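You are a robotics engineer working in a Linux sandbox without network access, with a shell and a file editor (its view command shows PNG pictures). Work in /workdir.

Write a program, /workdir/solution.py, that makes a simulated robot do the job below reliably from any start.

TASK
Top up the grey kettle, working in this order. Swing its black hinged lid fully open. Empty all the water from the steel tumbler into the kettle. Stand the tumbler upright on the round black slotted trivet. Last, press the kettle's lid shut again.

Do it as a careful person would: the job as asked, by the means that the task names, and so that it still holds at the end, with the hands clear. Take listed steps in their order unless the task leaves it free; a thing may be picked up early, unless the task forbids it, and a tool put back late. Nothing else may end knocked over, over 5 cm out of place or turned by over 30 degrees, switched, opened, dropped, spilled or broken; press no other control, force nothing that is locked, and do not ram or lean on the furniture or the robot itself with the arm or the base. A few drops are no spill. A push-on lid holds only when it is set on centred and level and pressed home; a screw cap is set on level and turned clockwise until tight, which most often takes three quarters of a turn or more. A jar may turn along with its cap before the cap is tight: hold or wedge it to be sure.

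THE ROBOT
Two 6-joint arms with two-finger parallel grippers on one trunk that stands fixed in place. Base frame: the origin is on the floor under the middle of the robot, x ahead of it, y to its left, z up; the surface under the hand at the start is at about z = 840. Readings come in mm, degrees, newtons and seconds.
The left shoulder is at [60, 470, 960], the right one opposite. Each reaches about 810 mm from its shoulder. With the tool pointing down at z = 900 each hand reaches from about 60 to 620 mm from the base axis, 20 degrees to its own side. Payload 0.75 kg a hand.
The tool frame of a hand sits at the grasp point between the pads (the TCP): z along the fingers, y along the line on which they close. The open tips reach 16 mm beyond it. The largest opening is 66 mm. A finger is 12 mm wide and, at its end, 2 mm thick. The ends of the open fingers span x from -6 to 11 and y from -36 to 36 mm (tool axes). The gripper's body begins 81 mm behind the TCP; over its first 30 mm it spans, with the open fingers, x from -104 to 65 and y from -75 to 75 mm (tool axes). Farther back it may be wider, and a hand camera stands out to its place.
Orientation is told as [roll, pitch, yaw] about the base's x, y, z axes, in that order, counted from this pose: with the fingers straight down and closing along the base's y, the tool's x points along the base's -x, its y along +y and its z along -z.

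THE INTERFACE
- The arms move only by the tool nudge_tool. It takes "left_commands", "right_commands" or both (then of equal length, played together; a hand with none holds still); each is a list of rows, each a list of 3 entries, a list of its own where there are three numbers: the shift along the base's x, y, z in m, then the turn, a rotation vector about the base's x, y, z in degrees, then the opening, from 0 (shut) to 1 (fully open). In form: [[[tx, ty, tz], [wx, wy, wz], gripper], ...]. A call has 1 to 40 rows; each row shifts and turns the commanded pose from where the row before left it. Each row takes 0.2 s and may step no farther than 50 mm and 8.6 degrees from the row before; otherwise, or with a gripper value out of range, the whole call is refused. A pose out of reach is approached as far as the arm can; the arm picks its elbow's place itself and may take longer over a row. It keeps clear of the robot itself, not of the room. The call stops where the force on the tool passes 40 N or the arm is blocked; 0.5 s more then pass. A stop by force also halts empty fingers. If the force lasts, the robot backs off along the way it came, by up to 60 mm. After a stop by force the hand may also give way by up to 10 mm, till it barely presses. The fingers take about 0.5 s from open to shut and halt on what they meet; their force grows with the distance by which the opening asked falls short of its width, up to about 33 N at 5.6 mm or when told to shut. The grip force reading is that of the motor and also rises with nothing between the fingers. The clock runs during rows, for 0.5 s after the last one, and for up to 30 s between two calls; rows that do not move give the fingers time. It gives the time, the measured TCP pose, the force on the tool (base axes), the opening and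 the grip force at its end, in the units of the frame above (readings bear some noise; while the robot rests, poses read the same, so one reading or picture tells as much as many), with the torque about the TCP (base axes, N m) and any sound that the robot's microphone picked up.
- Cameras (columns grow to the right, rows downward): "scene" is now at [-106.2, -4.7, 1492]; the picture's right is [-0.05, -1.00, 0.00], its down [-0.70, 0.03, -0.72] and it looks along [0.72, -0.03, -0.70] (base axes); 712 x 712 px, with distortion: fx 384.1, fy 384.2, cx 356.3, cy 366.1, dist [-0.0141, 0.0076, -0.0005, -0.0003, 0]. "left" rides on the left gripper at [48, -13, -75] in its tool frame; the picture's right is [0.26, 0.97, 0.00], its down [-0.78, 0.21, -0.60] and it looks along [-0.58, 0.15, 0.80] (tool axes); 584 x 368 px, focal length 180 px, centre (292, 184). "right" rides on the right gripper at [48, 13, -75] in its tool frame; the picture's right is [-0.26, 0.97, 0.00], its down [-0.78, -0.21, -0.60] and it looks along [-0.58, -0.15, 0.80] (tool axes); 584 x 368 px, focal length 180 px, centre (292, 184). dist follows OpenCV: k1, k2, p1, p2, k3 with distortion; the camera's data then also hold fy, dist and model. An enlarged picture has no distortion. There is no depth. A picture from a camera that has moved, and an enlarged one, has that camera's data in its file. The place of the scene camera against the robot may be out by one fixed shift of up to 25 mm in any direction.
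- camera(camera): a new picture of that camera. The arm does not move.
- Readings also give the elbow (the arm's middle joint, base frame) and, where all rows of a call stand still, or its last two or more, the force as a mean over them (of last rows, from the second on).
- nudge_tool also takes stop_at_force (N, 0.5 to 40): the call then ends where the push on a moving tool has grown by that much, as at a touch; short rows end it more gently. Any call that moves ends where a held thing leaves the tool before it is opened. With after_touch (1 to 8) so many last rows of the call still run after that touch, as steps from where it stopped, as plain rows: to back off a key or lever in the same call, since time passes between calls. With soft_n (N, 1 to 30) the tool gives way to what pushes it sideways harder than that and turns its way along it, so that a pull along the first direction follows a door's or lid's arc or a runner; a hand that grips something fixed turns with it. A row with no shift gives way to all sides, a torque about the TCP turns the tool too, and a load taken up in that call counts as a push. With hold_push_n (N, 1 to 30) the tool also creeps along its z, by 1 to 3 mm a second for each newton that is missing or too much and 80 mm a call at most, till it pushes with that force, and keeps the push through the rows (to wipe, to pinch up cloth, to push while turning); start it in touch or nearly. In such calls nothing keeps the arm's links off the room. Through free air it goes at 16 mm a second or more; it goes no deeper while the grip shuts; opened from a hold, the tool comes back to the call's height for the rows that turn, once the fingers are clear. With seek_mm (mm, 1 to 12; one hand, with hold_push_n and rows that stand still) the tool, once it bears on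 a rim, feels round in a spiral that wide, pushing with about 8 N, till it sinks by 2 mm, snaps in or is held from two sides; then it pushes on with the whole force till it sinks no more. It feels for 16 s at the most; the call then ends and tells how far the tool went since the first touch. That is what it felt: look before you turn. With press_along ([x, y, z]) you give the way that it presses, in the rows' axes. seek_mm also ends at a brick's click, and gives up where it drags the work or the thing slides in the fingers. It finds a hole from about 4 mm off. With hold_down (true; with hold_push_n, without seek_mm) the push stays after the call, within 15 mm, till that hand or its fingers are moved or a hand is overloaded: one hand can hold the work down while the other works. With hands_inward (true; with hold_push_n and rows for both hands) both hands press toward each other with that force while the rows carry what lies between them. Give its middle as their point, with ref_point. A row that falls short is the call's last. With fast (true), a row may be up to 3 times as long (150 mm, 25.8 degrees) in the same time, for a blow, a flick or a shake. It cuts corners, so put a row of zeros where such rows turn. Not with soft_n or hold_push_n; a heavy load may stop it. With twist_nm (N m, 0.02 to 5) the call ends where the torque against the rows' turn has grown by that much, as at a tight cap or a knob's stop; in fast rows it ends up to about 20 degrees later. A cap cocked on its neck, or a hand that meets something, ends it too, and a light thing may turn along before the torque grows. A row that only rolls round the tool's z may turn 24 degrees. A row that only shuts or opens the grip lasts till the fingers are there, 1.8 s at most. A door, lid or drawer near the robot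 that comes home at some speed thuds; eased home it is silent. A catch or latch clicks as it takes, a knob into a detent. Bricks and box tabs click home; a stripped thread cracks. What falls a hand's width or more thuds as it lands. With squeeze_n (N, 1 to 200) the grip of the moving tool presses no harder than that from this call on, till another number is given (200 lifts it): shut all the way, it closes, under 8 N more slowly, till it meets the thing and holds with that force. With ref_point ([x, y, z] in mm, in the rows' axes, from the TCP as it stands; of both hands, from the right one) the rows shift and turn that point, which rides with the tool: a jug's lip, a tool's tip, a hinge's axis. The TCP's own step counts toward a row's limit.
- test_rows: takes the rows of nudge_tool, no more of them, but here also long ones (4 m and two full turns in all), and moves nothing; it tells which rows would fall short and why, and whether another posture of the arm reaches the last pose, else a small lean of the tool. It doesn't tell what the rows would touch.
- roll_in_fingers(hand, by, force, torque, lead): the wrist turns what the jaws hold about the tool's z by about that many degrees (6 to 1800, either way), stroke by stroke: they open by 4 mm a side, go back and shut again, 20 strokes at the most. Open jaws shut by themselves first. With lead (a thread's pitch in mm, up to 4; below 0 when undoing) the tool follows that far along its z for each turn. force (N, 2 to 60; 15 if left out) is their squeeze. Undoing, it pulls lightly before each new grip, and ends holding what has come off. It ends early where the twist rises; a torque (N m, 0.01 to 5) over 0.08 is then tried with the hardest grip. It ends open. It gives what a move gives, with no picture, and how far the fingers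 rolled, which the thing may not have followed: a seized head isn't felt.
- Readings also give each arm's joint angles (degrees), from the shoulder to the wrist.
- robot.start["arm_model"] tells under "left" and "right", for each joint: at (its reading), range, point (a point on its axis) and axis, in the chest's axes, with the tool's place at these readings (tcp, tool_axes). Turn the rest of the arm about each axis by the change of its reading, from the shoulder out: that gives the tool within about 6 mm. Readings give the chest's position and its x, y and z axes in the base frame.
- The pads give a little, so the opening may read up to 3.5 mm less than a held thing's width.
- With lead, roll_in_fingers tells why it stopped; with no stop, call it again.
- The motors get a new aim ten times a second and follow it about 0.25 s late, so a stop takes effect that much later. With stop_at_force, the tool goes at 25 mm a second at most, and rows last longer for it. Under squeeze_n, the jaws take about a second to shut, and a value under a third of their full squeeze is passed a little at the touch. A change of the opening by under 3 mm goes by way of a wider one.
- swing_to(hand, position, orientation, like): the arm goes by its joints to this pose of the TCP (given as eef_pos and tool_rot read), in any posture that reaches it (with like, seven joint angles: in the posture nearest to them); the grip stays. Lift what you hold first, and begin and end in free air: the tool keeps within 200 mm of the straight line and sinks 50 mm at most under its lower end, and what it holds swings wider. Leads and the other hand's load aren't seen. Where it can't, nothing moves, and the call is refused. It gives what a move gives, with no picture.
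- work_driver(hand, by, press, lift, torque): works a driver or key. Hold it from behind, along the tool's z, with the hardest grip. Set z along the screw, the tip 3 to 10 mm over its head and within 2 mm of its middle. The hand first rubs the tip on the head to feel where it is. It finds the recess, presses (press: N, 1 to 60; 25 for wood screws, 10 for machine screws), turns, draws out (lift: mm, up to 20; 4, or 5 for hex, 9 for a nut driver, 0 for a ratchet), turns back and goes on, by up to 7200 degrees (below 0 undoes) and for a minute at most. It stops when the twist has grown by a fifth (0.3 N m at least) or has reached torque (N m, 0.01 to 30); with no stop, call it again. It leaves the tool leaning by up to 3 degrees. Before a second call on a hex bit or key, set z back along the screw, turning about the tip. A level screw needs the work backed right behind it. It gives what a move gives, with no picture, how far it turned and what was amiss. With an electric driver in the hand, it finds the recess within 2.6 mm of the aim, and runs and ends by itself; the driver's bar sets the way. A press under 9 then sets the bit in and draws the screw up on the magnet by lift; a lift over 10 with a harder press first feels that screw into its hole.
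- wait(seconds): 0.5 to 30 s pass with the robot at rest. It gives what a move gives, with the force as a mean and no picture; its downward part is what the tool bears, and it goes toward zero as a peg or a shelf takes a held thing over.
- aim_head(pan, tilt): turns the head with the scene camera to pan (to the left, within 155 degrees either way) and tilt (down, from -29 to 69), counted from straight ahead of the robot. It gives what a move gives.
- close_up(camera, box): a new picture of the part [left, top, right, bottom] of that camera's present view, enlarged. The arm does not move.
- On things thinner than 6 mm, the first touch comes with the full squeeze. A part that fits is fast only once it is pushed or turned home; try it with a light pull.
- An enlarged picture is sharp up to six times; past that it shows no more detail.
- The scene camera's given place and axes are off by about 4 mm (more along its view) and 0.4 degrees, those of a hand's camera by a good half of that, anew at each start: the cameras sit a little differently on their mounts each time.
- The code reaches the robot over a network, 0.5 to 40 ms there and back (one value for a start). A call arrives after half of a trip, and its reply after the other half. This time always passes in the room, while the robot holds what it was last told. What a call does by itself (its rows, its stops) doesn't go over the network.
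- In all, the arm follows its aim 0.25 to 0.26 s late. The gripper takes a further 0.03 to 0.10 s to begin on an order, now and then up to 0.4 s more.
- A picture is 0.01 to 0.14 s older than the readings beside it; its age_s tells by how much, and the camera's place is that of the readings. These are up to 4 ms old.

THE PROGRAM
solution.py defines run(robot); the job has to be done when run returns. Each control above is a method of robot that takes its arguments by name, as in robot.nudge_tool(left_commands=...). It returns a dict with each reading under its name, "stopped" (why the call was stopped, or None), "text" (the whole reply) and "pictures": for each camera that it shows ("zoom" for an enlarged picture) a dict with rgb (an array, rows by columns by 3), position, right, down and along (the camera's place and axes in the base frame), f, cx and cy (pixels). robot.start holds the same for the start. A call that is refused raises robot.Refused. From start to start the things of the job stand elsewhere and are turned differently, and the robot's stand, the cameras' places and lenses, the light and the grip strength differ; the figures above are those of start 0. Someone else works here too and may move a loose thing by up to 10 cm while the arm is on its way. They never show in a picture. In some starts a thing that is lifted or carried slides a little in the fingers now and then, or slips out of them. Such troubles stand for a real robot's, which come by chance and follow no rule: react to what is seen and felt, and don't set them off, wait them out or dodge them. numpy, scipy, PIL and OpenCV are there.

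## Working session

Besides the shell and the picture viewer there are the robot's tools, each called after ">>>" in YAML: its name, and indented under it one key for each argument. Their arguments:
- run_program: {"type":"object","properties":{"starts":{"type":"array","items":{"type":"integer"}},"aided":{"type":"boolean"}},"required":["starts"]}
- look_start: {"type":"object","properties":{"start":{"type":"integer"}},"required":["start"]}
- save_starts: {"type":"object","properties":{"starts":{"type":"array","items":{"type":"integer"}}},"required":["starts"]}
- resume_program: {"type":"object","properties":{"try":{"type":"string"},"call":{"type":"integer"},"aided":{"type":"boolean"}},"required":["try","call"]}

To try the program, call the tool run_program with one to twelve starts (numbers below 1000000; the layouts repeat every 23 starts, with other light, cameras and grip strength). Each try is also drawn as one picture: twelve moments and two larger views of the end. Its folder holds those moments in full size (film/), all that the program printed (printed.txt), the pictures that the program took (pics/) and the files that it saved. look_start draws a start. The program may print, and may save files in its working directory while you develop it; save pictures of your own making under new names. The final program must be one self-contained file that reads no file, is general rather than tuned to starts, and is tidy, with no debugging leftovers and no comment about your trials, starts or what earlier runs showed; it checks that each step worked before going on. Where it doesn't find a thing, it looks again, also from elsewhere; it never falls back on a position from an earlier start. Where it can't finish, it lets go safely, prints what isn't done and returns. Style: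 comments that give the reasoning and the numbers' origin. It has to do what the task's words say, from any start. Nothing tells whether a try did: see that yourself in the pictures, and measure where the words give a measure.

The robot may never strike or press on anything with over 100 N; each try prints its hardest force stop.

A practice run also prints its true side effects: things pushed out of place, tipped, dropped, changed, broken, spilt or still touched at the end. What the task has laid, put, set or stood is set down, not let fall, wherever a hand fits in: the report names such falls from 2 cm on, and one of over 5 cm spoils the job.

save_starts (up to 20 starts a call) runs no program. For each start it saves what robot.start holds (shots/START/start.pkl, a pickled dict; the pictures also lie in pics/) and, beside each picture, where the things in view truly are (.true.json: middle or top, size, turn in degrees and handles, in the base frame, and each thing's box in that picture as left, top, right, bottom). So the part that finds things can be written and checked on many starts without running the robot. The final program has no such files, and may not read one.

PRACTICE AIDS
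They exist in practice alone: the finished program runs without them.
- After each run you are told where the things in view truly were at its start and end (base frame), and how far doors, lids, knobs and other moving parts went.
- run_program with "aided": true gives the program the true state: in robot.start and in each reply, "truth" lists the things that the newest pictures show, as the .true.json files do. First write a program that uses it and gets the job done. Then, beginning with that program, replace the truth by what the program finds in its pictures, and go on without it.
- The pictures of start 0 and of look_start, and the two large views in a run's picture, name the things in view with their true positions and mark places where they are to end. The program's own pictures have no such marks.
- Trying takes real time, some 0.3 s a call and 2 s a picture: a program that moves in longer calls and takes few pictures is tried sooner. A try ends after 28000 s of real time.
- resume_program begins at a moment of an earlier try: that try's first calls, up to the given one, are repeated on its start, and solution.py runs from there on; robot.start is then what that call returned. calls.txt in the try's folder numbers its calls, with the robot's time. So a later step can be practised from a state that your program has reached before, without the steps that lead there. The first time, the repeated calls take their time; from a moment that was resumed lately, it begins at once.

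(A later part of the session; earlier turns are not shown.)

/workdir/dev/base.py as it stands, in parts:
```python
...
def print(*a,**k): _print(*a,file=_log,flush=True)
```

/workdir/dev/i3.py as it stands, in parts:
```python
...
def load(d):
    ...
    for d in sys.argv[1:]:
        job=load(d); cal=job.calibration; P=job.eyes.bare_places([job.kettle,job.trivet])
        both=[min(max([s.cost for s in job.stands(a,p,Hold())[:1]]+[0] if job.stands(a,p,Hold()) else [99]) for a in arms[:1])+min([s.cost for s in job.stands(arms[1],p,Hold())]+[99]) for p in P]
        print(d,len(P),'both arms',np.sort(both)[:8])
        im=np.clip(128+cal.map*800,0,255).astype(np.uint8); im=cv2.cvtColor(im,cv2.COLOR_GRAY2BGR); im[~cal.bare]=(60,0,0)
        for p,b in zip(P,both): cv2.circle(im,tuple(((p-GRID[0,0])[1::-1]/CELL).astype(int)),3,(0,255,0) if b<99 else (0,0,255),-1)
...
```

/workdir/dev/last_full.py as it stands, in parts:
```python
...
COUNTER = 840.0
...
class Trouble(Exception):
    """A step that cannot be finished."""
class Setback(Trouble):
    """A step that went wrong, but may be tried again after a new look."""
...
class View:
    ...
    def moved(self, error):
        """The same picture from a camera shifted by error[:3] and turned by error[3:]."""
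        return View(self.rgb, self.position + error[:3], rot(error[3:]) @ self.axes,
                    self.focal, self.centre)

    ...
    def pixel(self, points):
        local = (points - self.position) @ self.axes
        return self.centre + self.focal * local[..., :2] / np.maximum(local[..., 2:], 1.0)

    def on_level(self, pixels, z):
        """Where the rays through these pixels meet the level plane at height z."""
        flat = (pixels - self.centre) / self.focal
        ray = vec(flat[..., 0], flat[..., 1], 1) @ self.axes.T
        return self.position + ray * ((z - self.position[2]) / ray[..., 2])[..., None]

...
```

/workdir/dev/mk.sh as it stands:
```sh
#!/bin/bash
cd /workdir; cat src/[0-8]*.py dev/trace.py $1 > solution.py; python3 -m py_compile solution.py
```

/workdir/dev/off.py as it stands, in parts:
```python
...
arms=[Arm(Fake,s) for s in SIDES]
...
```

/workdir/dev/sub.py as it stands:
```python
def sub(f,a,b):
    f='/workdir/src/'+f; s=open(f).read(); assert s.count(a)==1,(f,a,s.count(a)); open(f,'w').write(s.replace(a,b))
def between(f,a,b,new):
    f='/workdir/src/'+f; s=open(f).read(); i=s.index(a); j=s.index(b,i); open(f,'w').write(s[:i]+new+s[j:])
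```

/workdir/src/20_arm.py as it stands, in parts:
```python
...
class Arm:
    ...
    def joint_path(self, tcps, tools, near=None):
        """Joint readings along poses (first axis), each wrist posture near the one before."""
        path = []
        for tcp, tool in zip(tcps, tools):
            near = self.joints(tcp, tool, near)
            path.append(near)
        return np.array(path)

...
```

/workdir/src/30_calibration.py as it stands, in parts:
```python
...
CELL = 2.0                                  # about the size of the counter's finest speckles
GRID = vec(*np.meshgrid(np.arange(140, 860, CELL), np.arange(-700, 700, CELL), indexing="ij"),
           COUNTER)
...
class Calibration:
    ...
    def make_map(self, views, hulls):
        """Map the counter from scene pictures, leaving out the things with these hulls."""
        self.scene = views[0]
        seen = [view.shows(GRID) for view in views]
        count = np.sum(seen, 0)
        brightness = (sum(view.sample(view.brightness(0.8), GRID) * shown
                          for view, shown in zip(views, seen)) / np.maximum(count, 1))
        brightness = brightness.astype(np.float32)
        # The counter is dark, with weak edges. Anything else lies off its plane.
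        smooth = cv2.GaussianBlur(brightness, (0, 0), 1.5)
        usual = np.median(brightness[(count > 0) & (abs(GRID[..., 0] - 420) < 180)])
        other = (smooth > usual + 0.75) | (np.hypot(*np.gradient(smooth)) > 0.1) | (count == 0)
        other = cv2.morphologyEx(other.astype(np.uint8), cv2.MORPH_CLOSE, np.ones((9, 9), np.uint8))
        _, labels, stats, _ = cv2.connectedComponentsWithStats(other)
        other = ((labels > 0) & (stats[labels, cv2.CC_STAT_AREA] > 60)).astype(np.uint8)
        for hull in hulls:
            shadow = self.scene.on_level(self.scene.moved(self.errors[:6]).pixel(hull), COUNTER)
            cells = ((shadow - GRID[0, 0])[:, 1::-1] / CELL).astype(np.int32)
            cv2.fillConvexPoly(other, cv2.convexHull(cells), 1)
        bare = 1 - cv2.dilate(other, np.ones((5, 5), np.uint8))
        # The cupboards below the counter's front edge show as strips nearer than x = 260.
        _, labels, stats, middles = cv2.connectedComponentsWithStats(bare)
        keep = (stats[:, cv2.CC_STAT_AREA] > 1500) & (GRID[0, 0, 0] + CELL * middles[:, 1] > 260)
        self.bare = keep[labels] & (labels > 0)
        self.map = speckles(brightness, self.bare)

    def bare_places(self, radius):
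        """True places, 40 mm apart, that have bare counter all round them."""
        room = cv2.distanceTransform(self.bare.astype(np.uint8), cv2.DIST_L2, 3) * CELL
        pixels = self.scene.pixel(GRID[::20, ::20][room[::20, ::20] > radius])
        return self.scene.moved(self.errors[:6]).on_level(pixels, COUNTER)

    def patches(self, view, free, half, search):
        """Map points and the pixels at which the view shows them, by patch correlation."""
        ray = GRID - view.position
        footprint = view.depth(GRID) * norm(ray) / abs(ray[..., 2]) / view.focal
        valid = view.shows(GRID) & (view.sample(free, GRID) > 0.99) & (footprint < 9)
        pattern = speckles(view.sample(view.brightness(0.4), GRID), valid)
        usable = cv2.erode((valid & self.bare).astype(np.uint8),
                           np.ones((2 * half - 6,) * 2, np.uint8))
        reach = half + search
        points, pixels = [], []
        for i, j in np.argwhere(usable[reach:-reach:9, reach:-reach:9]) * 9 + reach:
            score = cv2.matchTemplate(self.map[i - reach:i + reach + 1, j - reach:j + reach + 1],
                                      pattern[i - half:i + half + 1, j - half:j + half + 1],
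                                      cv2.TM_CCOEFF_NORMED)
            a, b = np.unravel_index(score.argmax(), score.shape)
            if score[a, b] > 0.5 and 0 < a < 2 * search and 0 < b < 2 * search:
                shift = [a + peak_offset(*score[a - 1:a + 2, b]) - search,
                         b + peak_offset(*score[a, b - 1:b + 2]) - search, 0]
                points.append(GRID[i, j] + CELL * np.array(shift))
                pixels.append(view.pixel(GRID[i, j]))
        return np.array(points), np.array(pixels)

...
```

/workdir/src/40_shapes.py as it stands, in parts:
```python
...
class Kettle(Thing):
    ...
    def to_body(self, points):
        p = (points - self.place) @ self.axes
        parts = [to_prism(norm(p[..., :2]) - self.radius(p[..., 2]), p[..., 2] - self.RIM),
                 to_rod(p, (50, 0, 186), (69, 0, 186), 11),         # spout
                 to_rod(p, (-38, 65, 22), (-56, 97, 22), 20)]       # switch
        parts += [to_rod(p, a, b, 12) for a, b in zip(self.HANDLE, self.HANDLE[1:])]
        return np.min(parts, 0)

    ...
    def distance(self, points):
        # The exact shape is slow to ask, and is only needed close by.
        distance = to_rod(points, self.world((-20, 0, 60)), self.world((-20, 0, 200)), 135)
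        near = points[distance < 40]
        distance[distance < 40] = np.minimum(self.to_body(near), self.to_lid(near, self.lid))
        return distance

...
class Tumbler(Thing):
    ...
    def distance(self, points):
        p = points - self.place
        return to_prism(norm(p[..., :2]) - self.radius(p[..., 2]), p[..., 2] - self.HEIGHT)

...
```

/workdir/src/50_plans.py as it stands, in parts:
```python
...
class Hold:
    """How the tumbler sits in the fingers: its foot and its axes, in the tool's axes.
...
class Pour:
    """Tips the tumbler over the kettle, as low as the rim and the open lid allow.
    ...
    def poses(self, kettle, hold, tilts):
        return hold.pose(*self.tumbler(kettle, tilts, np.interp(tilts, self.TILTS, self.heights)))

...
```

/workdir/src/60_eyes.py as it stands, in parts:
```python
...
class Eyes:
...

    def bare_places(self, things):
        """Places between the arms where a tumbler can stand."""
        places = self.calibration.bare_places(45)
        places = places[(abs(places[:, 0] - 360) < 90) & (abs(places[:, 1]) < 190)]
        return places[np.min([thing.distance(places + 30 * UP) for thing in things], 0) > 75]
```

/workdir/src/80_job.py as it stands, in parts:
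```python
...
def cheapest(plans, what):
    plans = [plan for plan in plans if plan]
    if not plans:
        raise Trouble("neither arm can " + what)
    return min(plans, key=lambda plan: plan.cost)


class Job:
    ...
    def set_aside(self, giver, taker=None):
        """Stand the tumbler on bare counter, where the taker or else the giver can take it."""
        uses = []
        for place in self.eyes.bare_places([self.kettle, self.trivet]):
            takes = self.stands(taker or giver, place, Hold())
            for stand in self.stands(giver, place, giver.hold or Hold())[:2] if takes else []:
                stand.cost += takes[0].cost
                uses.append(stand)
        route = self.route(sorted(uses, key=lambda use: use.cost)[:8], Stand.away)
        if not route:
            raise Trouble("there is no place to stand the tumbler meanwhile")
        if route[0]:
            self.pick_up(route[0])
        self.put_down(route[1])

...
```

View /tmp/m.png

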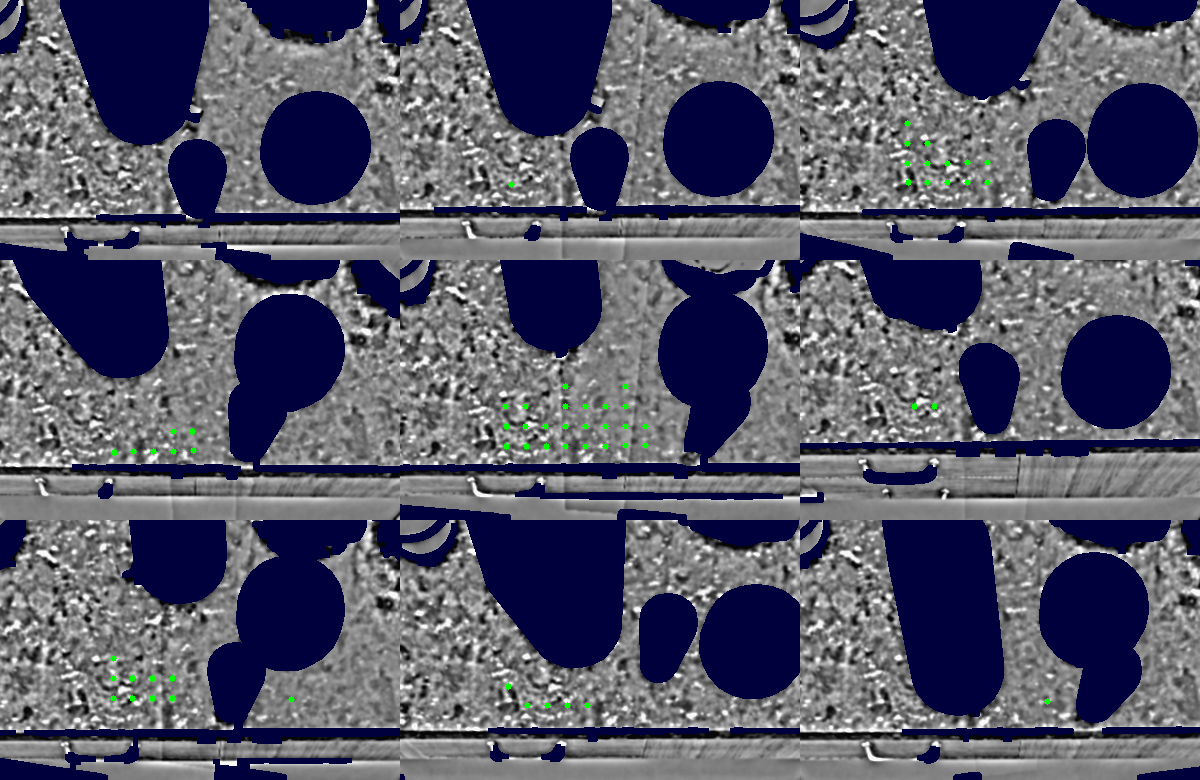

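```bash
cd /workdir; cat > /tmp/e4.py <<'EOF'
exec(open('/workdir/dev/sub.py').read())
sub('30_calibration.py','''        for hull in hulls:
            shadow''','''        covered = np.zeros_like(other)
        for hull in hulls:
            shadow''')
sub('30_calibration.py','''            cv2.fillConvexPoly(other, cv2.convexHull(cells), 1)
        bare = 1 - cv2.dilate(other, np.ones((5, 5), np.uint8))
''','''            cv2.fillConvexPoly(covered, cv2.convexHull(cells), 1)
        bare = 1 - cv2.dilate(other | covered, np.ones((5, 5), np.uint8))
''')
between('30_calibration.py','''
    def bare_places(self, radius):''','''    def patches(''','''        # There is counter under the things too, and so it reaches at least as near as their feet.
        corners = np.vstack(hulls)
        front = corners[corners[:, 2] < COUNTER + 5, 0].min()
        self.surface = (self.bare | cv2.dilate(covered, np.ones((13, 13), np.uint8))) \\
            & (GRID[..., 0] > front - 12)

    def level_places(self, radius):
        """True places, 24 mm apart, that have so many mm of counter all round them."""
        room = cv2.distanceTransform(self.surface, cv2.DIST_L2, 3) * CELL
        pixels = self.scene.pixel(GRID[::12, ::12][room[::12, ::12] > radius])
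        return self.scene.moved(self.errors[:6]).on_level(pixels, COUNTER)

''')
sub('60_eyes.py','''        places = self.calibration.bare_places(45)
        places = places[(abs(places[:, 0] - 360) < 90) & (abs(places[:, 1]) < 190)]
''','''        places = self.calibration.level_places(45)
        places = places[(places[:, 0] < 450) & (abs(places[:, 1]) < 220)]
''')
sub('80_job.py','''raise Trouble("neither arm can " + what)''','''raise Setback("neither arm can " + what)''')
sub('80_job.py','''raise Trouble("there is no place to stand''','''raise Setback("there is no place to stand''')
EOF
python3 /tmp/e4.py; sed -i 's/im\[~cal.bare\]/im[cal.surface==0]/' dev/i3.py; time python3 dev/i3.py runs/028_start6 runs/026_start{52,53,55,56,77} runs/027_start{64,61,63}
```

```text
runs/028_start6 11 both arms [0.  0.1 0.1 0.5 0.5 0.6 0.6 0.6]
runs/026_start52 8 both arms [0.  0.  0.  0.4 0.5 0.6 0.6 1.3]
runs/026_start53 54 both arms [0. 0. 0. 0. 0. 0. 0. 0.]
runs/026_start55 32 both arms [0. 0. 0. 0. 0. 0. 0. 0.]
runs/026_start56 60 both arms [0. 0. 0. 0. 0. 0. 0. 0.]
runs/026_start77 37 both arms [0. 0. 0. 0. 0. 0. 0. 0.]
runs/027_start64 46 both arms [0. 0. 0. 0. 0. 0. 0. 0.]
runs/027_start61 6 both arms [ 0.8  0.9  2.   2.8  5.9 99.7]
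runs/027_start63 1 both arms [0.9]
real	0m11.515s
user	0m11.604s
sys	0m0.136s
```

View /tmp/m.png

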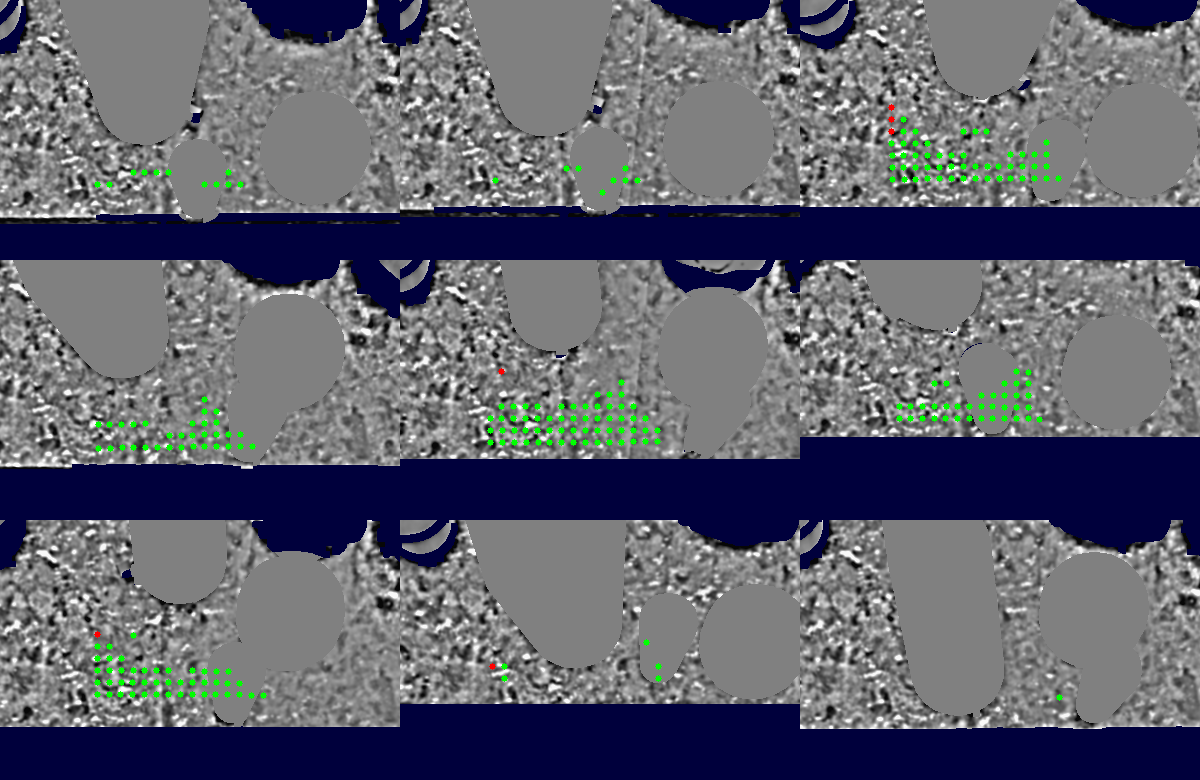

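```bash
cd /workdir; cat > /tmp/e5.py <<'EOF'
exec(open('/workdir/dev/sub.py').read())
between('60_eyes.py','''    def bare_places(self, things):''','''        return places[np.min([thing''','''@@''')
s=open('/workdir/src/60_eyes.py').read(); s=s[:s.index('@@')].rstrip()+'\n'; open('/workdir/src/60_eyes.py','w').write(s)
sub('80_job.py','''        uses = []
        for place in self.eyes.bare_places([self.kettle, self.trivet]):
''','''        # The places lie between the arms, a finger's width clear of the kettle and the trivet.
        places = self.calibration.level_places(45)
        places = places[(places[:, 0] < 450) & (abs(places[:, 1]) < 220)]
        uses = []
        for place in places[(self.kettle.to_body(places) > 70) & (self.trivet.distance(places) > 55)]:
''')
EOF
python3 /tmp/e5.py; tail -5 src/60_eyes.py; python3 - <<'EOF'
s=open('/workdir/dev/i3.py').read()
s=s.replace("P=job.eyes.bare_places([job.kettle,job.trivet])","P=cal.level_places(45); P=P[(P[:,0]<450)&(abs(P[:,1])<220)]; P=P[(job.kettle.to_body(P)>70)&(job.trivet.distance(P)>55)]")
open('/workdir/dev/i3.py','w').write(s)
EOF
time python3 dev/i3.py runs/028_start6 runs/026_start{46,47,48,49,50,51,52,53,55,56,57,77} runs/027_*
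```

```text
            return hold
        # Too little of it shows. It tapers, so a long slide shows in the opening as well, which
        # reads 3.5 mm under its width and gives the height to about 10 mm.
        felt = np.interp((arm.opening + 3.5) / 2, *Tumbler.PROFILE.T[::-1])
        return Hold(last[0], felt, *last[2:]) if felt > last[1] + 10 else arm.hold
runs/028_start6 35 both arms [0.  0.  0.  0.  0.  0.  0.1 0.1]
runs/026_start46 43 both arms [0.  0.  0.  0.1 0.1 0.3 0.3 0.5]
runs/026_start47 42 both arms [0. 0. 0. 0. 0. 0. 0. 0.]
runs/026_start48 24 both arms [0.9 0.9 0.9 1.  1.1 2.5 2.8 2.8]
runs/026_start49 49 both arms [0. 0. 0. 0. 0. 0. 0. 0.]
runs/026_start50 26 both arms [0.2 0.3 0.3 0.3 0.3 0.5 0.5 0.6]
runs/026_start51 67 both arms [0. 0. 0. 0. 0. 0. 0. 0.]
runs/026_start52 31 both arms [0.  0.  0.  0.  0.  0.  0.  0.1]
runs/026_start53 81 both arms [0. 0. 0. 0. 0. 0. 0. 0.]
runs/026_start55 60 both arms [0. 0. 0. 0. 0. 0. 0. 0.]
runs/026_start56 85 both arms [0. 0. 0. 0. 0. 0. 0. 0.]
runs/026_start57 66 both arms [0. 0. 0. 0. 0. 0. 0. 0.]
runs/026_start77 56 both arms [0. 0. 0. 0. 0. 0. 0. 0.]
runs/027_start58 34 both arms [0.  0.1 0.1 0.1 0.1 0.2 0.2 0.3]
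runs/027_start59 54 both arms [0.2 0.2 0.3 0.3 0.3 0.3 0.3 0.3]
runs/027_start60 66 both arms [0.2 0.2 0.3 0.3 0.3 0.3 0.3 0.3]
runs/027_start61 21 both arms [0.3 0.7 0.8 0.9 0.9 1.1 1.1 1.3]
runs/027_start62 43 both arms [0.9 0.9 0.9 0.9 1.  1.  1.  1.1]
runs/027_start63 11 both arms [0.9 0.9 1.  1.  1.  1.2 1.4 1.4]
runs/027_start64 73 both arms [0. 0. 0. 0. 0. 0. 0. 0.]
runs/027_start65 53 both arms [0.  0.  0.  0.  0.  0.2 0.4 0.5]
runs/027_start66 34 both arms [0.  0.  0.  0.  0.  0.1 0.1 0.1]
runs/027_start67 61 both arms [0. 0. 0. 0. 0. 0. 0. 0.]
runs/027_start68 55 both arms [0. 0. 0. 0. 0. 0. 0. 0.]
real	0m54.886s
user	0m54.645s
sys	0m0.315s
```

```bash
cd /workdir; (cat dev/inject.py; echo "KINDS=['slip','cup','trivet','shut']") > /tmp/x.py; dev/mk.sh /tmp/x.py
```

```text
(no output)
```

>>> run_program:
  starts: [6,7,9,10,13,18,61,57]
  aided: true

```text
start 6: the program ran to its end; ended at 379 s after 273 calls; force stops 0; side effects: none; picture: runs/029_start6/film.png
truly, at the start (base frame, mm): kettle lid middle [469.0, 104.0, 1039.0], turned to -0.0 degrees (shut 0.0, open 82.0); steel tumbler middle [265.0, -1.0, 888.0], turned -171.0 degrees; kettle middle [485.0, 81.0, 938.0], turned -55.0 degrees; trivet top [361.0, -229.0, 858.0], turned 78.0 degrees; trivet middle [361.0, -229.0, 849.0], turned 78.0 degrees; water bowl middle [620.0, 400.0, 872.0], turned -90.0 degrees
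truly, at the end (base frame, mm): kettle lid middle [470.0, 104.0, 1039.0], turned to -0.0 degrees (shut 0.0, open 82.0); steel tumbler middle [361.0, -229.0, 906.0], turned -154.0 degrees; kettle middle [485.0, 80.0, 938.0], turned -57.0 degrees; trivet top [361.0, -229.0, 858.0], turned 78.0 degrees; trivet middle [361.0, -229.0, 849.0], turned 78.0 degrees; water bowl middle [620.0, 400.0, 872.0], turned -90.0 degrees
truly, parts that move: kettle lid turns from 0 (shut) to 82 (open) degrees: -0 at the start, -0 to 82 on the way, -0 at the end; kettle switch turns from 0 (shut) to 14 (open) degrees: -0 at the start, -0 to -0 on the way, 0 at the end; top drawer slides from 0 (shut) to 465 (open) mm: 0 at the start, 0 to 0 on the way, 0 at the end; right burner knob turns from 0 (shut) to 170 (open) degrees: 0 at the start, 0 to 0 on the way, 0 at the end; gas cock turns from 0 (shut) to 90 (open) degrees: -0 at the start, -0 to -0 on the way, -0 at the end; second drawer slides from 0 (shut) to 465 (open) mm: 0 at the start, 0 to 0 on the way, 0 at the end
Setback: the tumbler is not where it was
Setback: the trivet is not where it was
Done.

start 7: the program ran to its end; ended at 376 s after 283 calls; force stops 0; side effects: none; picture: runs/029_start7/film.png
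truly, at the start (base frame, mm): kettle lid middle [549.0, 34.0, 1039.0], turned to -0.0 degrees (shut 0.0, open 82.0); steel tumbler middle [287.0, -97.0, 888.0], turned 61.0 degrees; kettle middle [556.0, 7.0, 938.0], turned -76.0 degrees; trivet top [362.0, -274.0, 858.0], turned -179.0 degrees; trivet middle [362.0, -274.0, 849.0], turned -179.0 degrees; small steel bowl middle [580.0, 600.0, 858.0], turned -90.0 degrees; water bowl middle [620.0, 350.0, 872.0], turned -90.0 degrees
truly, at the end (base frame, mm): kettle lid middle [549.0, 36.0, 1039.0], turned to -0.0 degrees (shut 0.0, open 82.0); steel tumbler middle [359.0, -274.0, 906.0], turned 9.0 degrees; kettle middle [555.0, 8.0, 938.0], turned -77.0 degrees; trivet top [362.0, -274.0, 858.0], turned -179.0 degrees; trivet middle [362.0, -274.0, 849.0], turned -179.0 degrees; small steel bowl middle [580.0, 600.0, 858.0], turned -90.0 degrees; water bowl middle [620.0, 350.0, 872.0], turned -90.0 degrees
truly, parts that move: kettle lid turns from 0 (shut) to 82 (open) degrees: -0 at the start, -0 to 82 on the way, -0 at the end; kettle switch turns from 0 (shut) to 14 (open) degrees: -0 at the start, -0 to -0 on the way, 0 at the end; top drawer slides from 0 (shut) to 465 (open) mm: 0 at the start, 0 to 0 on the way, 0 at the end; gas cock turns from 0 (shut) to 90 (open) degrees: -0 at the start, -0 to -0 on the way, -0 at the end; right burner knob turns from 0 (shut) to 170 (open) degrees: 0 at the start, 0 to 0 on the way, 0 at the end; second drawer slides from 0 (shut) to 465 (open) mm: 0 at the start, 0 to 0 on the way, 0 at the end
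Setback: the tumbler is not where it was
Setback: the kettle is not where it was
Done.

start 9: the program ran to its end; ended at 374 s after 275 calls; force stops 0; side effects: none; picture: runs/029_start9/film.png
truly, at the start (base frame, mm): kettle lid middle [498.0, 149.0, 1039.0], turned to -0.0 degrees (shut 0.0, open 82.0); steel tumbler middle [280.0, -105.0, 888.0], turned 25.0 degrees; kettle middle [500.0, 177.0, 938.0], turned 86.0 degrees; trivet top [452.0, -181.0, 858.0], turned -92.0 degrees; water bowl middle [620.0, 450.0, 872.0], turned -90.0 degrees; trivet middle [452.0, -181.0, 849.0], turned -92.0 degrees
truly, at the end (base frame, mm): kettle lid middle [498.0, 150.0, 1039.0], turned to -0.0 degrees (shut 0.0, open 82.0); steel tumbler middle [451.0, -178.0, 906.0], turned 2.0 degrees; kettle middle [500.0, 178.0, 938.0], turned 86.0 degrees; trivet top [452.0, -181.0, 858.0], turned -92.0 degrees; water bowl middle [620.0, 450.0, 872.0], turned -90.0 degrees; trivet middle [452.0, -181.0, 849.0], turned -92.0 degrees
truly, parts that move: kettle lid turns from 0 (shut) to 82 (open) degrees: -0 at the start, -0 to 82 on the way, -0 at the end; kettle switch turns from 0 (shut) to 14 (open) degrees: -0 at the start, -0 to -0 on the way, 0 at the end; top drawer slides from 0 (shut) to 465 (open) mm: 0 at the start, 0 to 0 on the way, 0 at the end; gas cock turns from 0 (shut) to 90 (open) degrees: -0 at the start, -0 to -0 on the way, -0 at the end; second drawer slides from 0 (shut) to 465 (open) mm: 0 at the start, 0 to 0 on the way, 0 at the end
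Setback: the tumbler is not where it was
Setback: the kettle is not where it was
Done.

start 10: the program ran to its end; ended at 363 s after 270 calls; force stops 0; side effects: none; picture: runs/029_start10/film.png
truly, at the start (base frame, mm): kettle lid middle [557.0, 99.0, 1039.0], turned to -0.0 degrees (shut 0.0, open 82.0); steel tumbler middle [295.0, -199.0, 888.0], turned 152.0 degrees; kettle middle [583.0, 110.0, 938.0], turned 25.0 degrees; trivet top [457.0, -210.0, 858.0], turned 86.0 degrees; trivet middle [457.0, -210.0, 849.0], turned 86.0 degrees; water bowl middle [620.0, 400.0, 872.0], turned -90.0 degrees; small steel bowl middle [580.0, 650.0, 858.0], turned -90.0 degrees
truly, at the end (base frame, mm): kettle lid middle [557.0, 99.0, 1039.0], turned to -0.0 degrees (shut 0.0, open 82.0); steel tumbler middle [461.0, -211.0, 906.0], turned 131.0 degrees; kettle middle [583.0, 110.0, 938.0], turned 25.0 degrees; trivet top [457.0, -210.0, 858.0], turned 86.0 degrees; trivet middle [457.0, -210.0, 849.0], turned 86.0 degrees; water bowl middle [620.0, 400.0, 872.0], turned -90.0 degrees; small steel bowl middle [580.0, 650.0, 858.0], turned -90.0 degrees
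truly, parts that move: kettle lid turns from 0 (shut) to 82 (open) degrees: -0 at the start, -0 to 82 on the way, -0 at the end; top drawer slides from 0 (shut) to 465 (open) mm: 0 at the start, 0 to 0 on the way, 0 at the end; gas cock turns from 0 (shut) to 90 (open) degrees: -0 at the start, -0 to -0 on the way, -0 at the end; kettle switch turns from 0 (shut) to 14 (open) degrees: -0 at the start, -0 to -0 on the way, 0 at the end; left steelware cupboard door turns from 0 (shut) to 108 (open) degrees: 0 at the start, 0 to 0 on the way, 0 at the end; second drawer slides from 0 (shut) to 465 (open) mm: 0 at the start, 0 to 0 on the way, 0 at the end
Setback: the tumbler is not where it was
Setback: neither arm can work the lid
Done.

start 13: the program ran to its end; ended at 361 s after 286 calls; force stops 0; side effects: none; picture: runs/029_start13/film.png
truly, at the start (base frame, mm): kettle lid middle [633.0, 183.0, 1039.0], turned to -0.0 degrees (shut 0.0, open 82.0); steel tumbler middle [436.0, 110.0, 888.0], turned 45.0 degrees; kettle middle [656.0, 199.0, 938.0], turned 37.0 degrees; trivet top [378.0, -134.0, 858.0], turned 113.0 degrees; water bowl middle [620.0, 500.0, 872.0], turned -90.0 degrees
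truly, at the end (base frame, mm): kettle lid middle [635.0, 185.0, 1039.0], turned to -0.0 degrees (shut 0.0, open 82.0); steel tumbler middle [377.0, -135.0, 906.0], turned 15.0 degrees; kettle middle [658.0, 200.0, 938.0], turned 35.0 degrees; trivet top [378.0, -134.0, 858.0], turned 113.0 degrees; water bowl middle [620.0, 500.0, 872.0], turned -90.0 degrees
truly, parts that move: kettle lid turns from 0 (shut) to 82 (open) degrees: -0 at the start, -0 to 82 on the way, -0 at the end; top drawer slides from 0 (shut) to 465 (open) mm: 0 at the start, 0 to 0 on the way, 0 at the end; kettle switch turns from 0 (shut) to 14 (open) degrees: -0 at the start, -0 to -0 on the way, 0 at the end; second drawer slides from 0 (shut) to 465 (open) mm: 0 at the start, 0 to 0 on the way, 0 at the end; gas cock turns from 0 (shut) to 90 (open) degrees: -0 at the start, -0 to -0 on the way, -0 at the end
Setback: the tumbler is not where it was
Setback: the trivet is not where it was
Setback: the kettle is not where it was
Done.

start 18: the program ran to its end; ended at 453 s after 333 calls; force stops 0; side effects: none; picture: runs/029_start18/film.png
truly, at the start (base frame, mm): kettle lid middle [574.0, 35.0, 1039.0], turned to -0.0 degrees (shut 0.0, open 82.0); steel tumbler middle [287.0, -67.0, 888.0], turned -156.0 degrees; kettle middle [546.0, 38.0, 938.0], turned 174.0 degrees; trivet top [460.0, -180.0, 858.0], turned -90.0 degrees; water bowl middle [620.0, 400.0, 872.0], turned -90.0 degrees; trivet middle [460.0, -180.0, 849.0], turned -90.0 degrees; small steel bowl middle [580.0, 650.0, 858.0], turned -90.0 degrees
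truly, at the end (base frame, mm): kettle lid middle [573.0, 35.0, 1039.0], turned to -0.0 degrees (shut 0.0, open 82.0); steel tumbler middle [460.0, -178.0, 906.0], turned -134.0 degrees; kettle middle [546.0, 38.0, 938.0], turned 174.0 degrees; trivet top [460.0, -180.0, 858.0], turned -90.0 degrees; water bowl middle [620.0, 400.0, 872.0], turned -90.0 degrees; trivet middle [460.0, -180.0, 849.0], turned -90.0 degrees; small steel bowl middle [580.0, 650.0, 858.0], turned -90.0 degrees
truly, parts that move: kettle lid turns from 0 (shut) to 82 (open) degrees: -0 at the start, -0 to 82 on the way, -0 at the end; kettle switch turns from 0 (shut) to 14 (open) degrees: -0 at the start, -0 to -0 on the way, 0 at the end; top drawer slides from 0 (shut) to 465 (open) mm: 0 at the start, 0 to 0 on the way, 0 at the end; gas cock turns from 0 (shut) to 90 (open) degrees: -0 at the start, -0 to -0 on the way, -0 at the end; right burner knob turns from 0 (shut) to 170 (open) degrees: 0 at the start, 0 to 0 on the way, 0 at the end; second drawer slides from 0 (shut) to 465 (open) mm: 0 at the start, 0 to 0 on the way, 0 at the end
Setback: the tumbler is not where it was
Setback: the tumbler is not where it was
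Setback: the kettle is not where it was
Done.

start 61: the program ran to its end; ended at 356 s after 258 calls; force stops 0; side effects: spilled 115 ml or g; something was spilt; picture: runs/029_start61/film.png
truly, at the start (base frame, mm): kettle lid middle [446.0, 59.0, 1039.0], turned to -0.0 degrees (shut 0.0, open 82.0); steel tumbler middle [362.0, -110.0, 888.0], turned -26.0 degrees; kettle middle [449.0, 87.0, 938.0], turned 85.0 degrees; trivet top [399.0, -296.0, 858.0], turned 83.0 degrees; trivet middle [399.0, -296.0, 849.0], turned 83.0 degrees; small steel bowl middle [580.0, 600.0, 858.0], turned -90.0 degrees; water bowl middle [620.0, 350.0, 872.0], turned -90.0 degrees
truly, at the end (base frame, mm): kettle lid middle [443.0, 55.0, 1039.0], turned to -0.0 degrees (shut 0.0, open 82.0); steel tumbler middle [399.0, -295.0, 906.0], turned 15.0 degrees; kettle middle [445.0, 83.0, 938.0], turned 87.0 degrees; trivet top [399.0, -296.0, 858.0], turned 83.0 degrees; trivet middle [399.0, -296.0, 849.0], turned 83.0 degrees; small steel bowl middle [580.0, 600.0, 858.0], turned -90.0 degrees; water bowl middle [620.0, 350.0, 872.0], turned -90.0 degrees
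truly, parts that move: kettle lid turns from 0 (shut) to 82 (open) degrees: -0 at the start, -0 to 82 on the way, -0 at the end; top drawer slides from 0 (shut) to 465 (open) mm: 0 at the start, 0 to 0 on the way, 0 at the end; kettle switch turns from 0 (shut) to 14 (open) degrees: -0 at the start, -0 to -0 on the way, 0 at the end; right burner knob turns from 0 (shut) to 170 (open) degrees: 0 at the start, 0 to 0 on the way, 0 at the end; gas cock turns from 0 (shut) to 90 (open) degrees: -0 at the start, -0 to -0 on the way, -0 at the end; second drawer slides from 0 (shut) to 465 (open) mm: 0 at the start, 0 to 0 on the way, 0 at the end
Setback: the tumbler is not where it was
Setback: the right arm did not get there (None)
Setback: the trivet is not where it was
Setback: the kettle is not where it was
Done.

start 57: the program ran to its end; ended at 355 s after 262 calls; force stops 0; side effects: none; picture: runs/029_start57/film.png
truly, at the start (base frame, mm): kettle lid middle [524.0, 223.0, 1039.0], turned to -0.0 degrees (shut 0.0, open 82.0); steel tumbler middle [268.0, 110.0, 888.0], turned 104.0 degrees; kettle middle [551.0, 215.0, 938.0], turned -15.0 degrees; trivet top [460.0, -130.0, 858.0], turned -90.0 degrees; water bowl middle [620.0, 450.0, 872.0], turned -90.0 degrees
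truly, at the end (base frame, mm): kettle lid middle [524.0, 223.0, 1039.0], turned to -0.0 degrees (shut 0.0, open 82.0); steel tumbler middle [467.0, -132.0, 906.0], turned 143.0 degrees; kettle middle [551.0, 215.0, 938.0], turned -15.0 degrees; trivet top [460.0, -130.0, 858.0], turned -90.0 degrees; water bowl middle [620.0, 450.0, 872.0], turned -90.0 degrees
truly, parts that move: kettle lid turns from 0 (shut) to 82 (open) degrees: -0 at the start, -0 to 82 on the way, -0 at the end; kettle switch turns from 0 (shut) to 14 (open) degrees: -0 at the start, -0 to -0 on the way, 0 at the end; top drawer slides from 0 (shut) to 465 (open) mm: 0 at the start, 0 to 0 on the way, 0 at the end; gas cock turns from 0 (shut) to 90 (open) degrees: -0 at the start, -0 to -0 on the way, -0 at the end; second drawer slides from 0 (shut) to 465 (open) mm: 0 at the start, 0 to 0 on the way, 0 at the end
Setback: the tumbler is not where it was
Setback: the trivet is not where it was
Setback: the kettle is not where it was
Done.
```

```bash
cd /workdir; grep -v "^      " runs/029_start61/log.txt | cut -c1-260 | sed -n '8,70p'
```

```text
> swing_by_knob KnobPinch{'arm': 'left', 'turn': 210.0, 'lean': 30.0, 'swivel': 0.0, 'cost': 0.5} False call 110 t 124.3
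  confirm 114 left kettle [442.3  57.2 839.8] h264.9 lid-0.5 (err [-4.3  1.5 -0.2] h-0.1 lid-0.0)
    settle left calls 1 e 61 left [-0.1 -1.4  0. ] 0.2 z [1.4 0. ] 
    settle left calls 1 e 62 left [-0.5  0.7 -1.1] 0.3 z [-0.  -1.1] 
  look 129 kettle [443.  56. 840.] h264.5 lid82.3 (err [-3.6  0.3  0. ] h-0.5 lid82.0) trivet [ 395.9 -295.9  840. ] (err [-3.1  0.1]) cup [ 359.3 -110.   840. ] (err [-2.7  0.   0.5] tilt 0) cpu 0.6
INJECT cup [-19.3  83.9]
> empty_tumbler call 129 t 156.7
> fetch   call 129 t 156.7
> pick_up Stand{'arm': 'right', 'place': [340.0, -26.1, 840.0], 'heading': 57.7, 'cost': 0.3} call 129 t 156.7
<! confirm raised Setback('the tumbler is not where it was') call 138
<! pick_up raised Setback('the tumbler is not where it was') call 138
<! fetch raised Setback('the tumbler is not where it was') call 138
<! empty_tumbler raised Setback('the tumbler is not where it was') call 138
  look 144 kettle [443.2  56.3 840. ] h264.4 lid82.1 (err [-3.4  0.6  0. ] h-0.6 lid82.0) trivet [ 395.9 -295.9  840. ] (err [-3.1  0.1]) cup [ 359.3 -110.   840. ] (err [-2.7  0.   0.5] tilt 0) cpu 0.8
> empty_tumbler call 144 t 171.0
> fetch   call 144 t 171.0
> pick_up Stand{'arm': 'right', 'place': [359.3, -110.0, 840.0], 'heading': 26.2, 'cost': 0.6} call 144 t 171.0
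  confirm 149  cup [ 359.3 -110.   840. ] (err [-2.7  0.   0.5] tilt 0)
    settle right calls 2 e 138 left [-0.1 -0.4 -1.4] 0.2 z [ 3.3  1.9 -1.4] 
  confirm 154 right cup [ 360.1 -110.   840. ] (err [-1.9  0.   0.5] tilt 0)
    settle right calls 0 e 134 left [-0.8 -1.4 -0.2] 0.4 z [-0.2] 
INJECT slip
  hold 161 [13.  46.5 28.  -2.2] open 57.0 tilt 0.5 err [-5.3  2.9  3.2] true tilt 1
<  fetch Pour{'arm': 'right', 'heading': 43.9, 'way': 118.9, 'drift': 25.0, 'aim': [6.0, 0.0, 0.0], 'heights': [114.0, 109.4, 97.9, 80.3, 64.3, 54.0, 45.0, 44.0, 58.4, 72.8, 87.2, 88.2], 'cost': 1.9}
  hold 163 [17.9 67.5 11.5 -1.1] open 59.4 tilt 16.4 err [-3.2  3.3  0.8] true tilt 17
  confirm 164  kettle [443.2  56.3 840. ] h264.4 lid82.1 (err [-3.4  0.6  0. ] h-0.6 lid82.0)
   ! refused 166 nudge_tool the rows must be a list of 1 to 40 entries
<! empty_tumbler raised Setback('the right arm did not get there (None)') call 167
  hold 169 [17.9 67.5 11.5 -1.1] open 58.2 tilt 70.6 err [-1.6  0.6 -1.8] true tilt 71
   ! off the path right q [ -2.6 -22.5 142.6  -4.6 -19.6   6.6] meant [ -1.4 -21.7 142.6  -0.2 -20.7   2.5] tcp error [-2.3 -3.4  1.1] call 171
  hold 172 [18.7 68.2  9.9 -1.5] open 58.2 tilt 2.0 err [-1.8  0.   0.5] true tilt 2
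  look 174 kettle [443.1  56.3 840. ] h264.4 lid82.1 (err [-3.5  0.6  0. ] h-0.6 lid82.0) trivet [ 395.9 -295.9  840. ] (err [-3.1  0.1]) cpu 1.0
> empty_tumbler call 174 t 236.1
> fetch   call 174 t 236.1
<  fetch Pour{'arm': 'right', 'heading': 43.9, 'way': 148.9, 'drift': 0.0, 'aim': [6.0, 0.0, 0.0], 'heights': [114.0, 109.4, 100.9, 83.5, 79.5, 81.1, 81.2, 79.8, 77.1, 82.0, 85.4, 96.9], 'cost': 2.1}
  hold 176 [19.1 67.  10.2 -1.2] open 58.2 tilt 0.5 err [-1.7  3.1  0.6] true tilt 0
  confirm 177  kettle [443.1  56.3 840. ] h264.4 lid82.1 (err [-3.5  0.6  0. ] h-0.6 lid82.0)
  hold 179 [19.8 66.3  9.2 -0.5] open 58.2 tilt 44.4 err [-2.8  1.4  4.8] true tilt 44
  confirm 180  kettle [443.1  56.3 840. ] h264.4 lid82.1 (err [-3.5  0.6  0. ] h-0.6 lid82.0)
    settle right calls 8 e 80 left [-0.6 -1.4  5.4] 0.3 z [3.3 5.2 7.8 8.  7.4 6.6 4.6 5.1 5.4] BAD
  hold 192 [19.1 67.5  9.2 -0.5] open 57.8 tilt 108.4 err [-0.4 -1.9  3.4] true tilt 108
INJECT trivet [-44.    3.1]
> fetch   call 193 t 277.8
<  fetch Stand{'arm': 'right', 'place': [351.9, -292.8, 858.0], 'heading': -16.9, 'cost': 1.1}
> put_down Stand{'arm': 'right', 'place': [351.9, -292.8, 858.0], 'heading': -16.9, 'cost': 1.1} call 193 t 277.8
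  hold 195 [19.1 67.5  9.2 -0.5] open 57.8 tilt 1.0 err [-2.5 -1.9  0.6] true tilt 1
<! confirm raised Setback('the trivet is not where it was') call 201
<! put_down raised Setback('the trivet is not where it was') call 201
  hold 203 [19.1 67.5  9.2 -0.5] open 57.8 tilt 1.4 err [-2.2 -1.8  0.7] true tilt 1
   ! off the path right q [ -3.2 -20.7 143.2  -4.7 -23.8   6.8] meant [ -1.3 -20.7 143.6   0.6 -25.    1.7] tcp error [ 0.4 -6.4 -0.6] call 204
  hold 205 [18.9 68.7  8.9 -1.8] open 57.8 tilt 1.2 err [-1.8  0.1  0.1] true tilt 2
  look 207 kettle [443.1  56.3 840. ] h264.4 lid82.0 (err [-3.5  0.6  0. ] h-0.6 lid81.9) trivet [ 396.  -295.8  840. ] (err [-3.   0.2]) cpu 0.8
> fetch   call 207 t 292.6
<  fetch Stand{'arm': 'right', 'place': [396.0, -295.8, 858.0], 'heading': 63.3, 'cost': 0.7}
> put_down Stand{'arm': 'right', 'place': [396.0, -295.8, 858.0], 'heading': 63.3, 'cost': 0.7} call 207 t 292.6
  hold 209 [19.4 66.   9.2 -1.5] open 58.0 tilt 0.2 err [-1.1  3.5  2.1] true tilt 1
  confirm 210  trivet [ 396.  -295.8  840. ] (err [-3.   0.2])
> lower right  call 210 t 295.4
    settle right calls 0 e 140 left [-0.1  0.7  0.2] 0.5 z [0.2] 
<  lower True
  look 224 kettle [443.1  56.3 840. ] h264.4 lid82.0 (err [-3.5  0.6  0. ] h-0.6 lid81.9) trivet [ 396.  -295.8  840. ] (err [-3.   0.2]) cup [ 396.8 -295.1  858. ] (err [-2.2 -0.1  0.5] tilt 0) cpu 0.7
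> shut_lid call 224 t 317.1
INJECT shut [ 16.9 -88.3]
```

View /workdir/runs/029_start61/film.png

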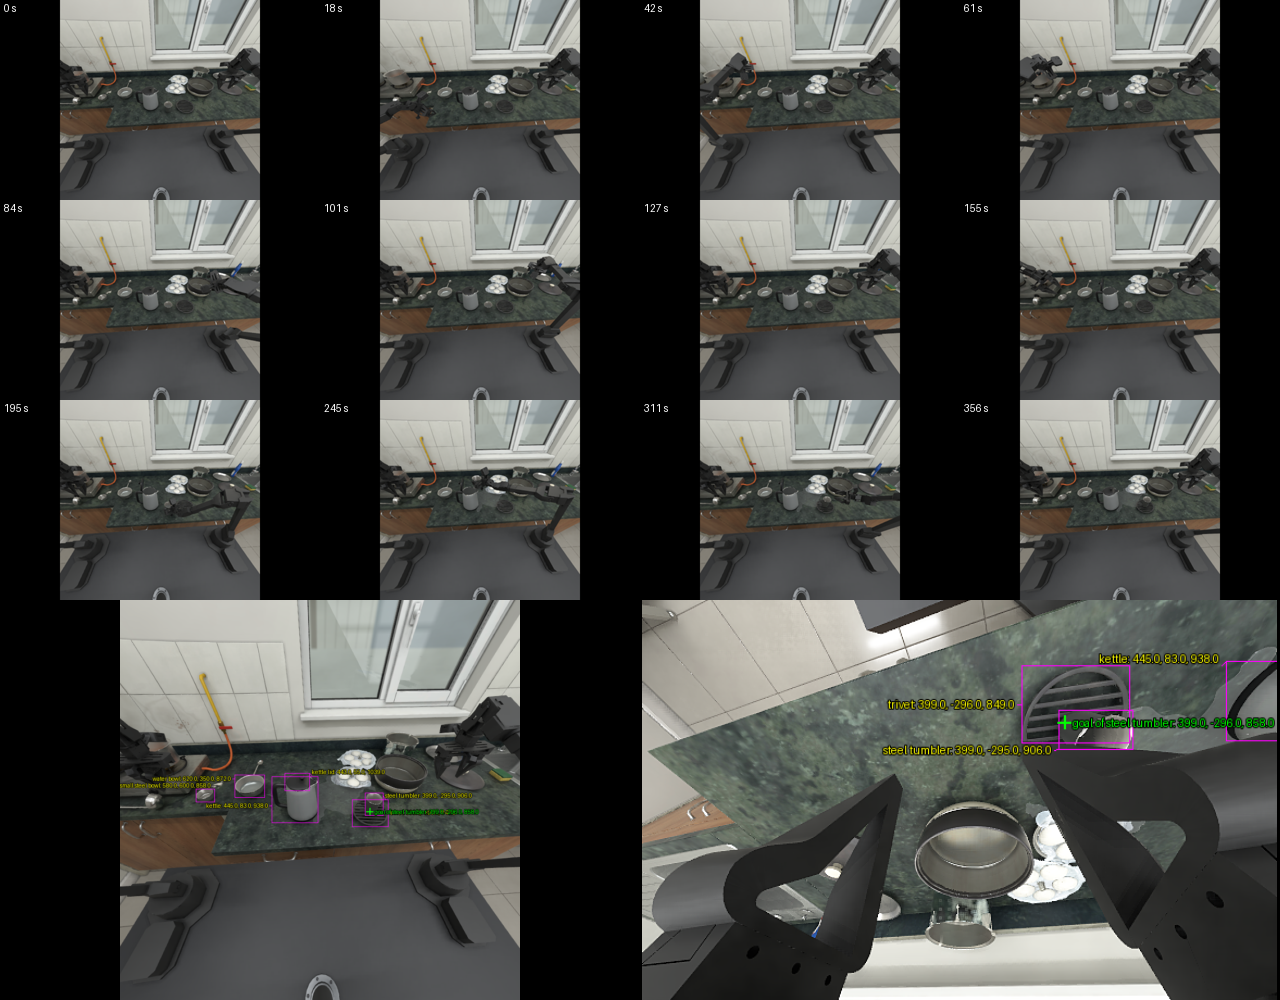

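```bash
cd /workdir; sed -n 160,172p runs/029_start61/calls.txt | cut -c1-120; python3 - <<'EOF'
exec(open('/workdir/dev/i3.py').read().split("if __name__")[0])
job=load('runs/029_start61')
M=pickle.load(open('runs/029_start61/moves.pkl','rb'))
for m in M:
    if 159<=m['n']<=172: print(m['n'],m['steps'],'q0',m['q0'],'aim',m['aim'],'q',m['q'])
arm=arms[1]; k=job.kettle
pour=Pour(arm,43.9,118.9,25.0,np.array([6.,0,0]),np.array([114.0, 109.4, 97.9, 80.3, 64.3, 54.0, 45.0, 44.0, 58.4, 72.8, 87.2, 88.2]))
q0=[m for m in M if m['n']==162][0]['q']
for h in (Hold(13,46.5,28,-2.2),Hold(17.9,67.5,11.5,-1.1)):
    print(arm.joint_path(*pour.poses(k,h,np.linspace(0,108,19)),near=q0))
EOF
```

```text
160 197.2 s nudge_tool
161 197.2 s close_up
162 204.2 s nudge_tool
163 204.2 s close_up
164 204.5 s close_up
165 212.5 s nudge_tool
166 220.0 s nudge_tool
167 221.9 s nudge_tool
168 221.9 s close_up
169 229.2 s nudge_tool
170 236.1 s nudge_tool
171 236.1 s close_up
172 236.3 s close_up
159 1 q0 [ 61.7  17.3 127.3  62.2 -38.3 -34.3] aim [ 61.8  17.  127.2  61.6 -38.4 -34.1] q [ 61.7  17.2 127.3  61.1 -38.2 -33.4]
160 9 q0 [ 61.7  17.2 127.3  61.1 -38.2 -33.4] aim [ 61.7  10.6 126.   71.3 -35.1 -46. ] q [ 61.7  10.8 126.1  72.  -35.1 -46.5]
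162 28 q0 [ 61.7  10.8 126.1  72.  -35.1 -46.5] aim [ 49.9  11.8  86.4 -14.6  19.2  19.3] q [ 49.8  11.7  85.7 -13.2  19.8  17.6]
165 31 q0 [ 49.8  11.7  85.7 -13.2  19.8  17.6] aim [  50.5   20.7   77.9  140.8  -14.4 -110. ] q [  50.6   20.8   78.2  140.9  -15.4 -110.1]
166 31 q0 [  50.6   20.8   78.2  140.9  -15.4 -110.1] aim [ 50.7  21.7  76.7 140.  -15.  178.8] q [  50.6   20.8   78.2  140.9  -15.4 -110.1]
167 26 q0 [  50.6   20.8   78.2  140.9  -15.4 -110.1] aim [ 50.3  10.5  94.7  63.3  -9.2 -59.1] q [50.3 10.2 94.6 57.8 -8.8 18.4]
168 1 q0 [50.3 10.2 94.6 57.8 -8.8 18.4] aim [50.3 10.2 94.6 57.8 -8.8 18.4] q [50.4 10.2 94.7 57.8 -8.8 18.4]
170 31 q0 [50.4 10.2 94.7 57.8 -8.8 18.4] aim [ 69.3  -9.9 133.1  67.2 -40.9 -50.2] q [ 69.  -11.4 133.1  67.9 -40.1 -51.1]
171 31 q0 [ 69.  -11.4 133.1  67.9 -40.1 -51.1] aim [ -1.4 -21.7 142.6  -0.2 -20.7   2.5] q [ -2.6 -22.5 142.6  -4.6 -19.6   6.6]
[[ 49.8  11.9  86.3 -14.3  19.2  19. ]
 [ 49.9  13.4  82.9 -16.   22.9  14.6]
 [ 50.2  15.1  79.5 -18.   26.3  10.4]
 [ 50.5  16.9  76.6 -20.7  28.9   7. ]
 [ 51.   18.7  73.7 -23.6  31.2   3.6]
 [ 51.5  20.6  71.5 -27.2  32.7   1. ]
 [ 52.2  22.6  69.4 -31.   34.   -1.4]
 [ 52.8  24.6  67.4 -34.9  35.   -3.7]
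 [ 53.5  25.9  66.4 -39.2  35.7  -5.6]
 [ 54.3  26.4  66.5 -44.   36.   -7. ]
 [ 55.   26.9  66.7 -48.9  36.2  -8.2]
 [ 55.7  27.3  66.7 -53.7  36.5  -9.6]
 [ 56.4  27.6  66.6 -58.3  36.8 -11.2]
 [ 57.   27.6  65.2 -61.2  37.7 -15.2]
 [ 57.5  27.6  63.9 -64.3  38.1 -18.8]
 [ 58.   27.6  63.  -67.7  38.1 -22.1]
 [ 58.5  27.5  62.3 -71.3  37.8 -25.1]
 [ 58.9  27.3  62.7 -76.4  37.  -26.2]
 [ 59.3  27.2  64.2 -83.   36.1 -25.5]]
[[  50.2   10.6   94.6   62.8   -9.1  -58.6]
 [  49.8   11.6   91.8   86.4   -7.6  -88.3]
 [  49.6   12.8   89.   114.1   -7.8 -122.1]
 [  49.5   14.2   86.4  130.1   -9.  -144.2]
 [  49.6   15.7   83.8  139.3  -10.7 -159.4]
 [  49.8   17.4   81.7  141.6  -12.  -167.8]
 [  50.    19.1   79.7  142.1  -13.3 -174.3]
 [  50.4   20.9   77.6  141.2  -14.5 -179.5]
 [  50.8   22.    76.4  139.2  -15.4  176.5]
 [  51.3   22.5   76.   136.   -16.1  173.7]
 [  51.8   23.    75.7  132.3  -16.7  171.3]
 [  52.4   23.3   75.3  129.2  -17.5  168.3]
 [  52.9   23.6   74.6  126.5  -18.3  164.8]
 [  53.4   23.5   72.7  127.9  -19.8  157.1]
 [  53.9   23.4   70.9  128.3  -21.   150.2]
 [  54.4   23.4   69.3  128.1  -21.9  144.1]
 [  54.8   23.4   67.8  127.4  -22.5  138.4]
 [  55.3   23.3   67.4  124.3  -22.4  135.2]
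 [  55.8   23.3   68.   118.7  -21.6  134.9]]
```

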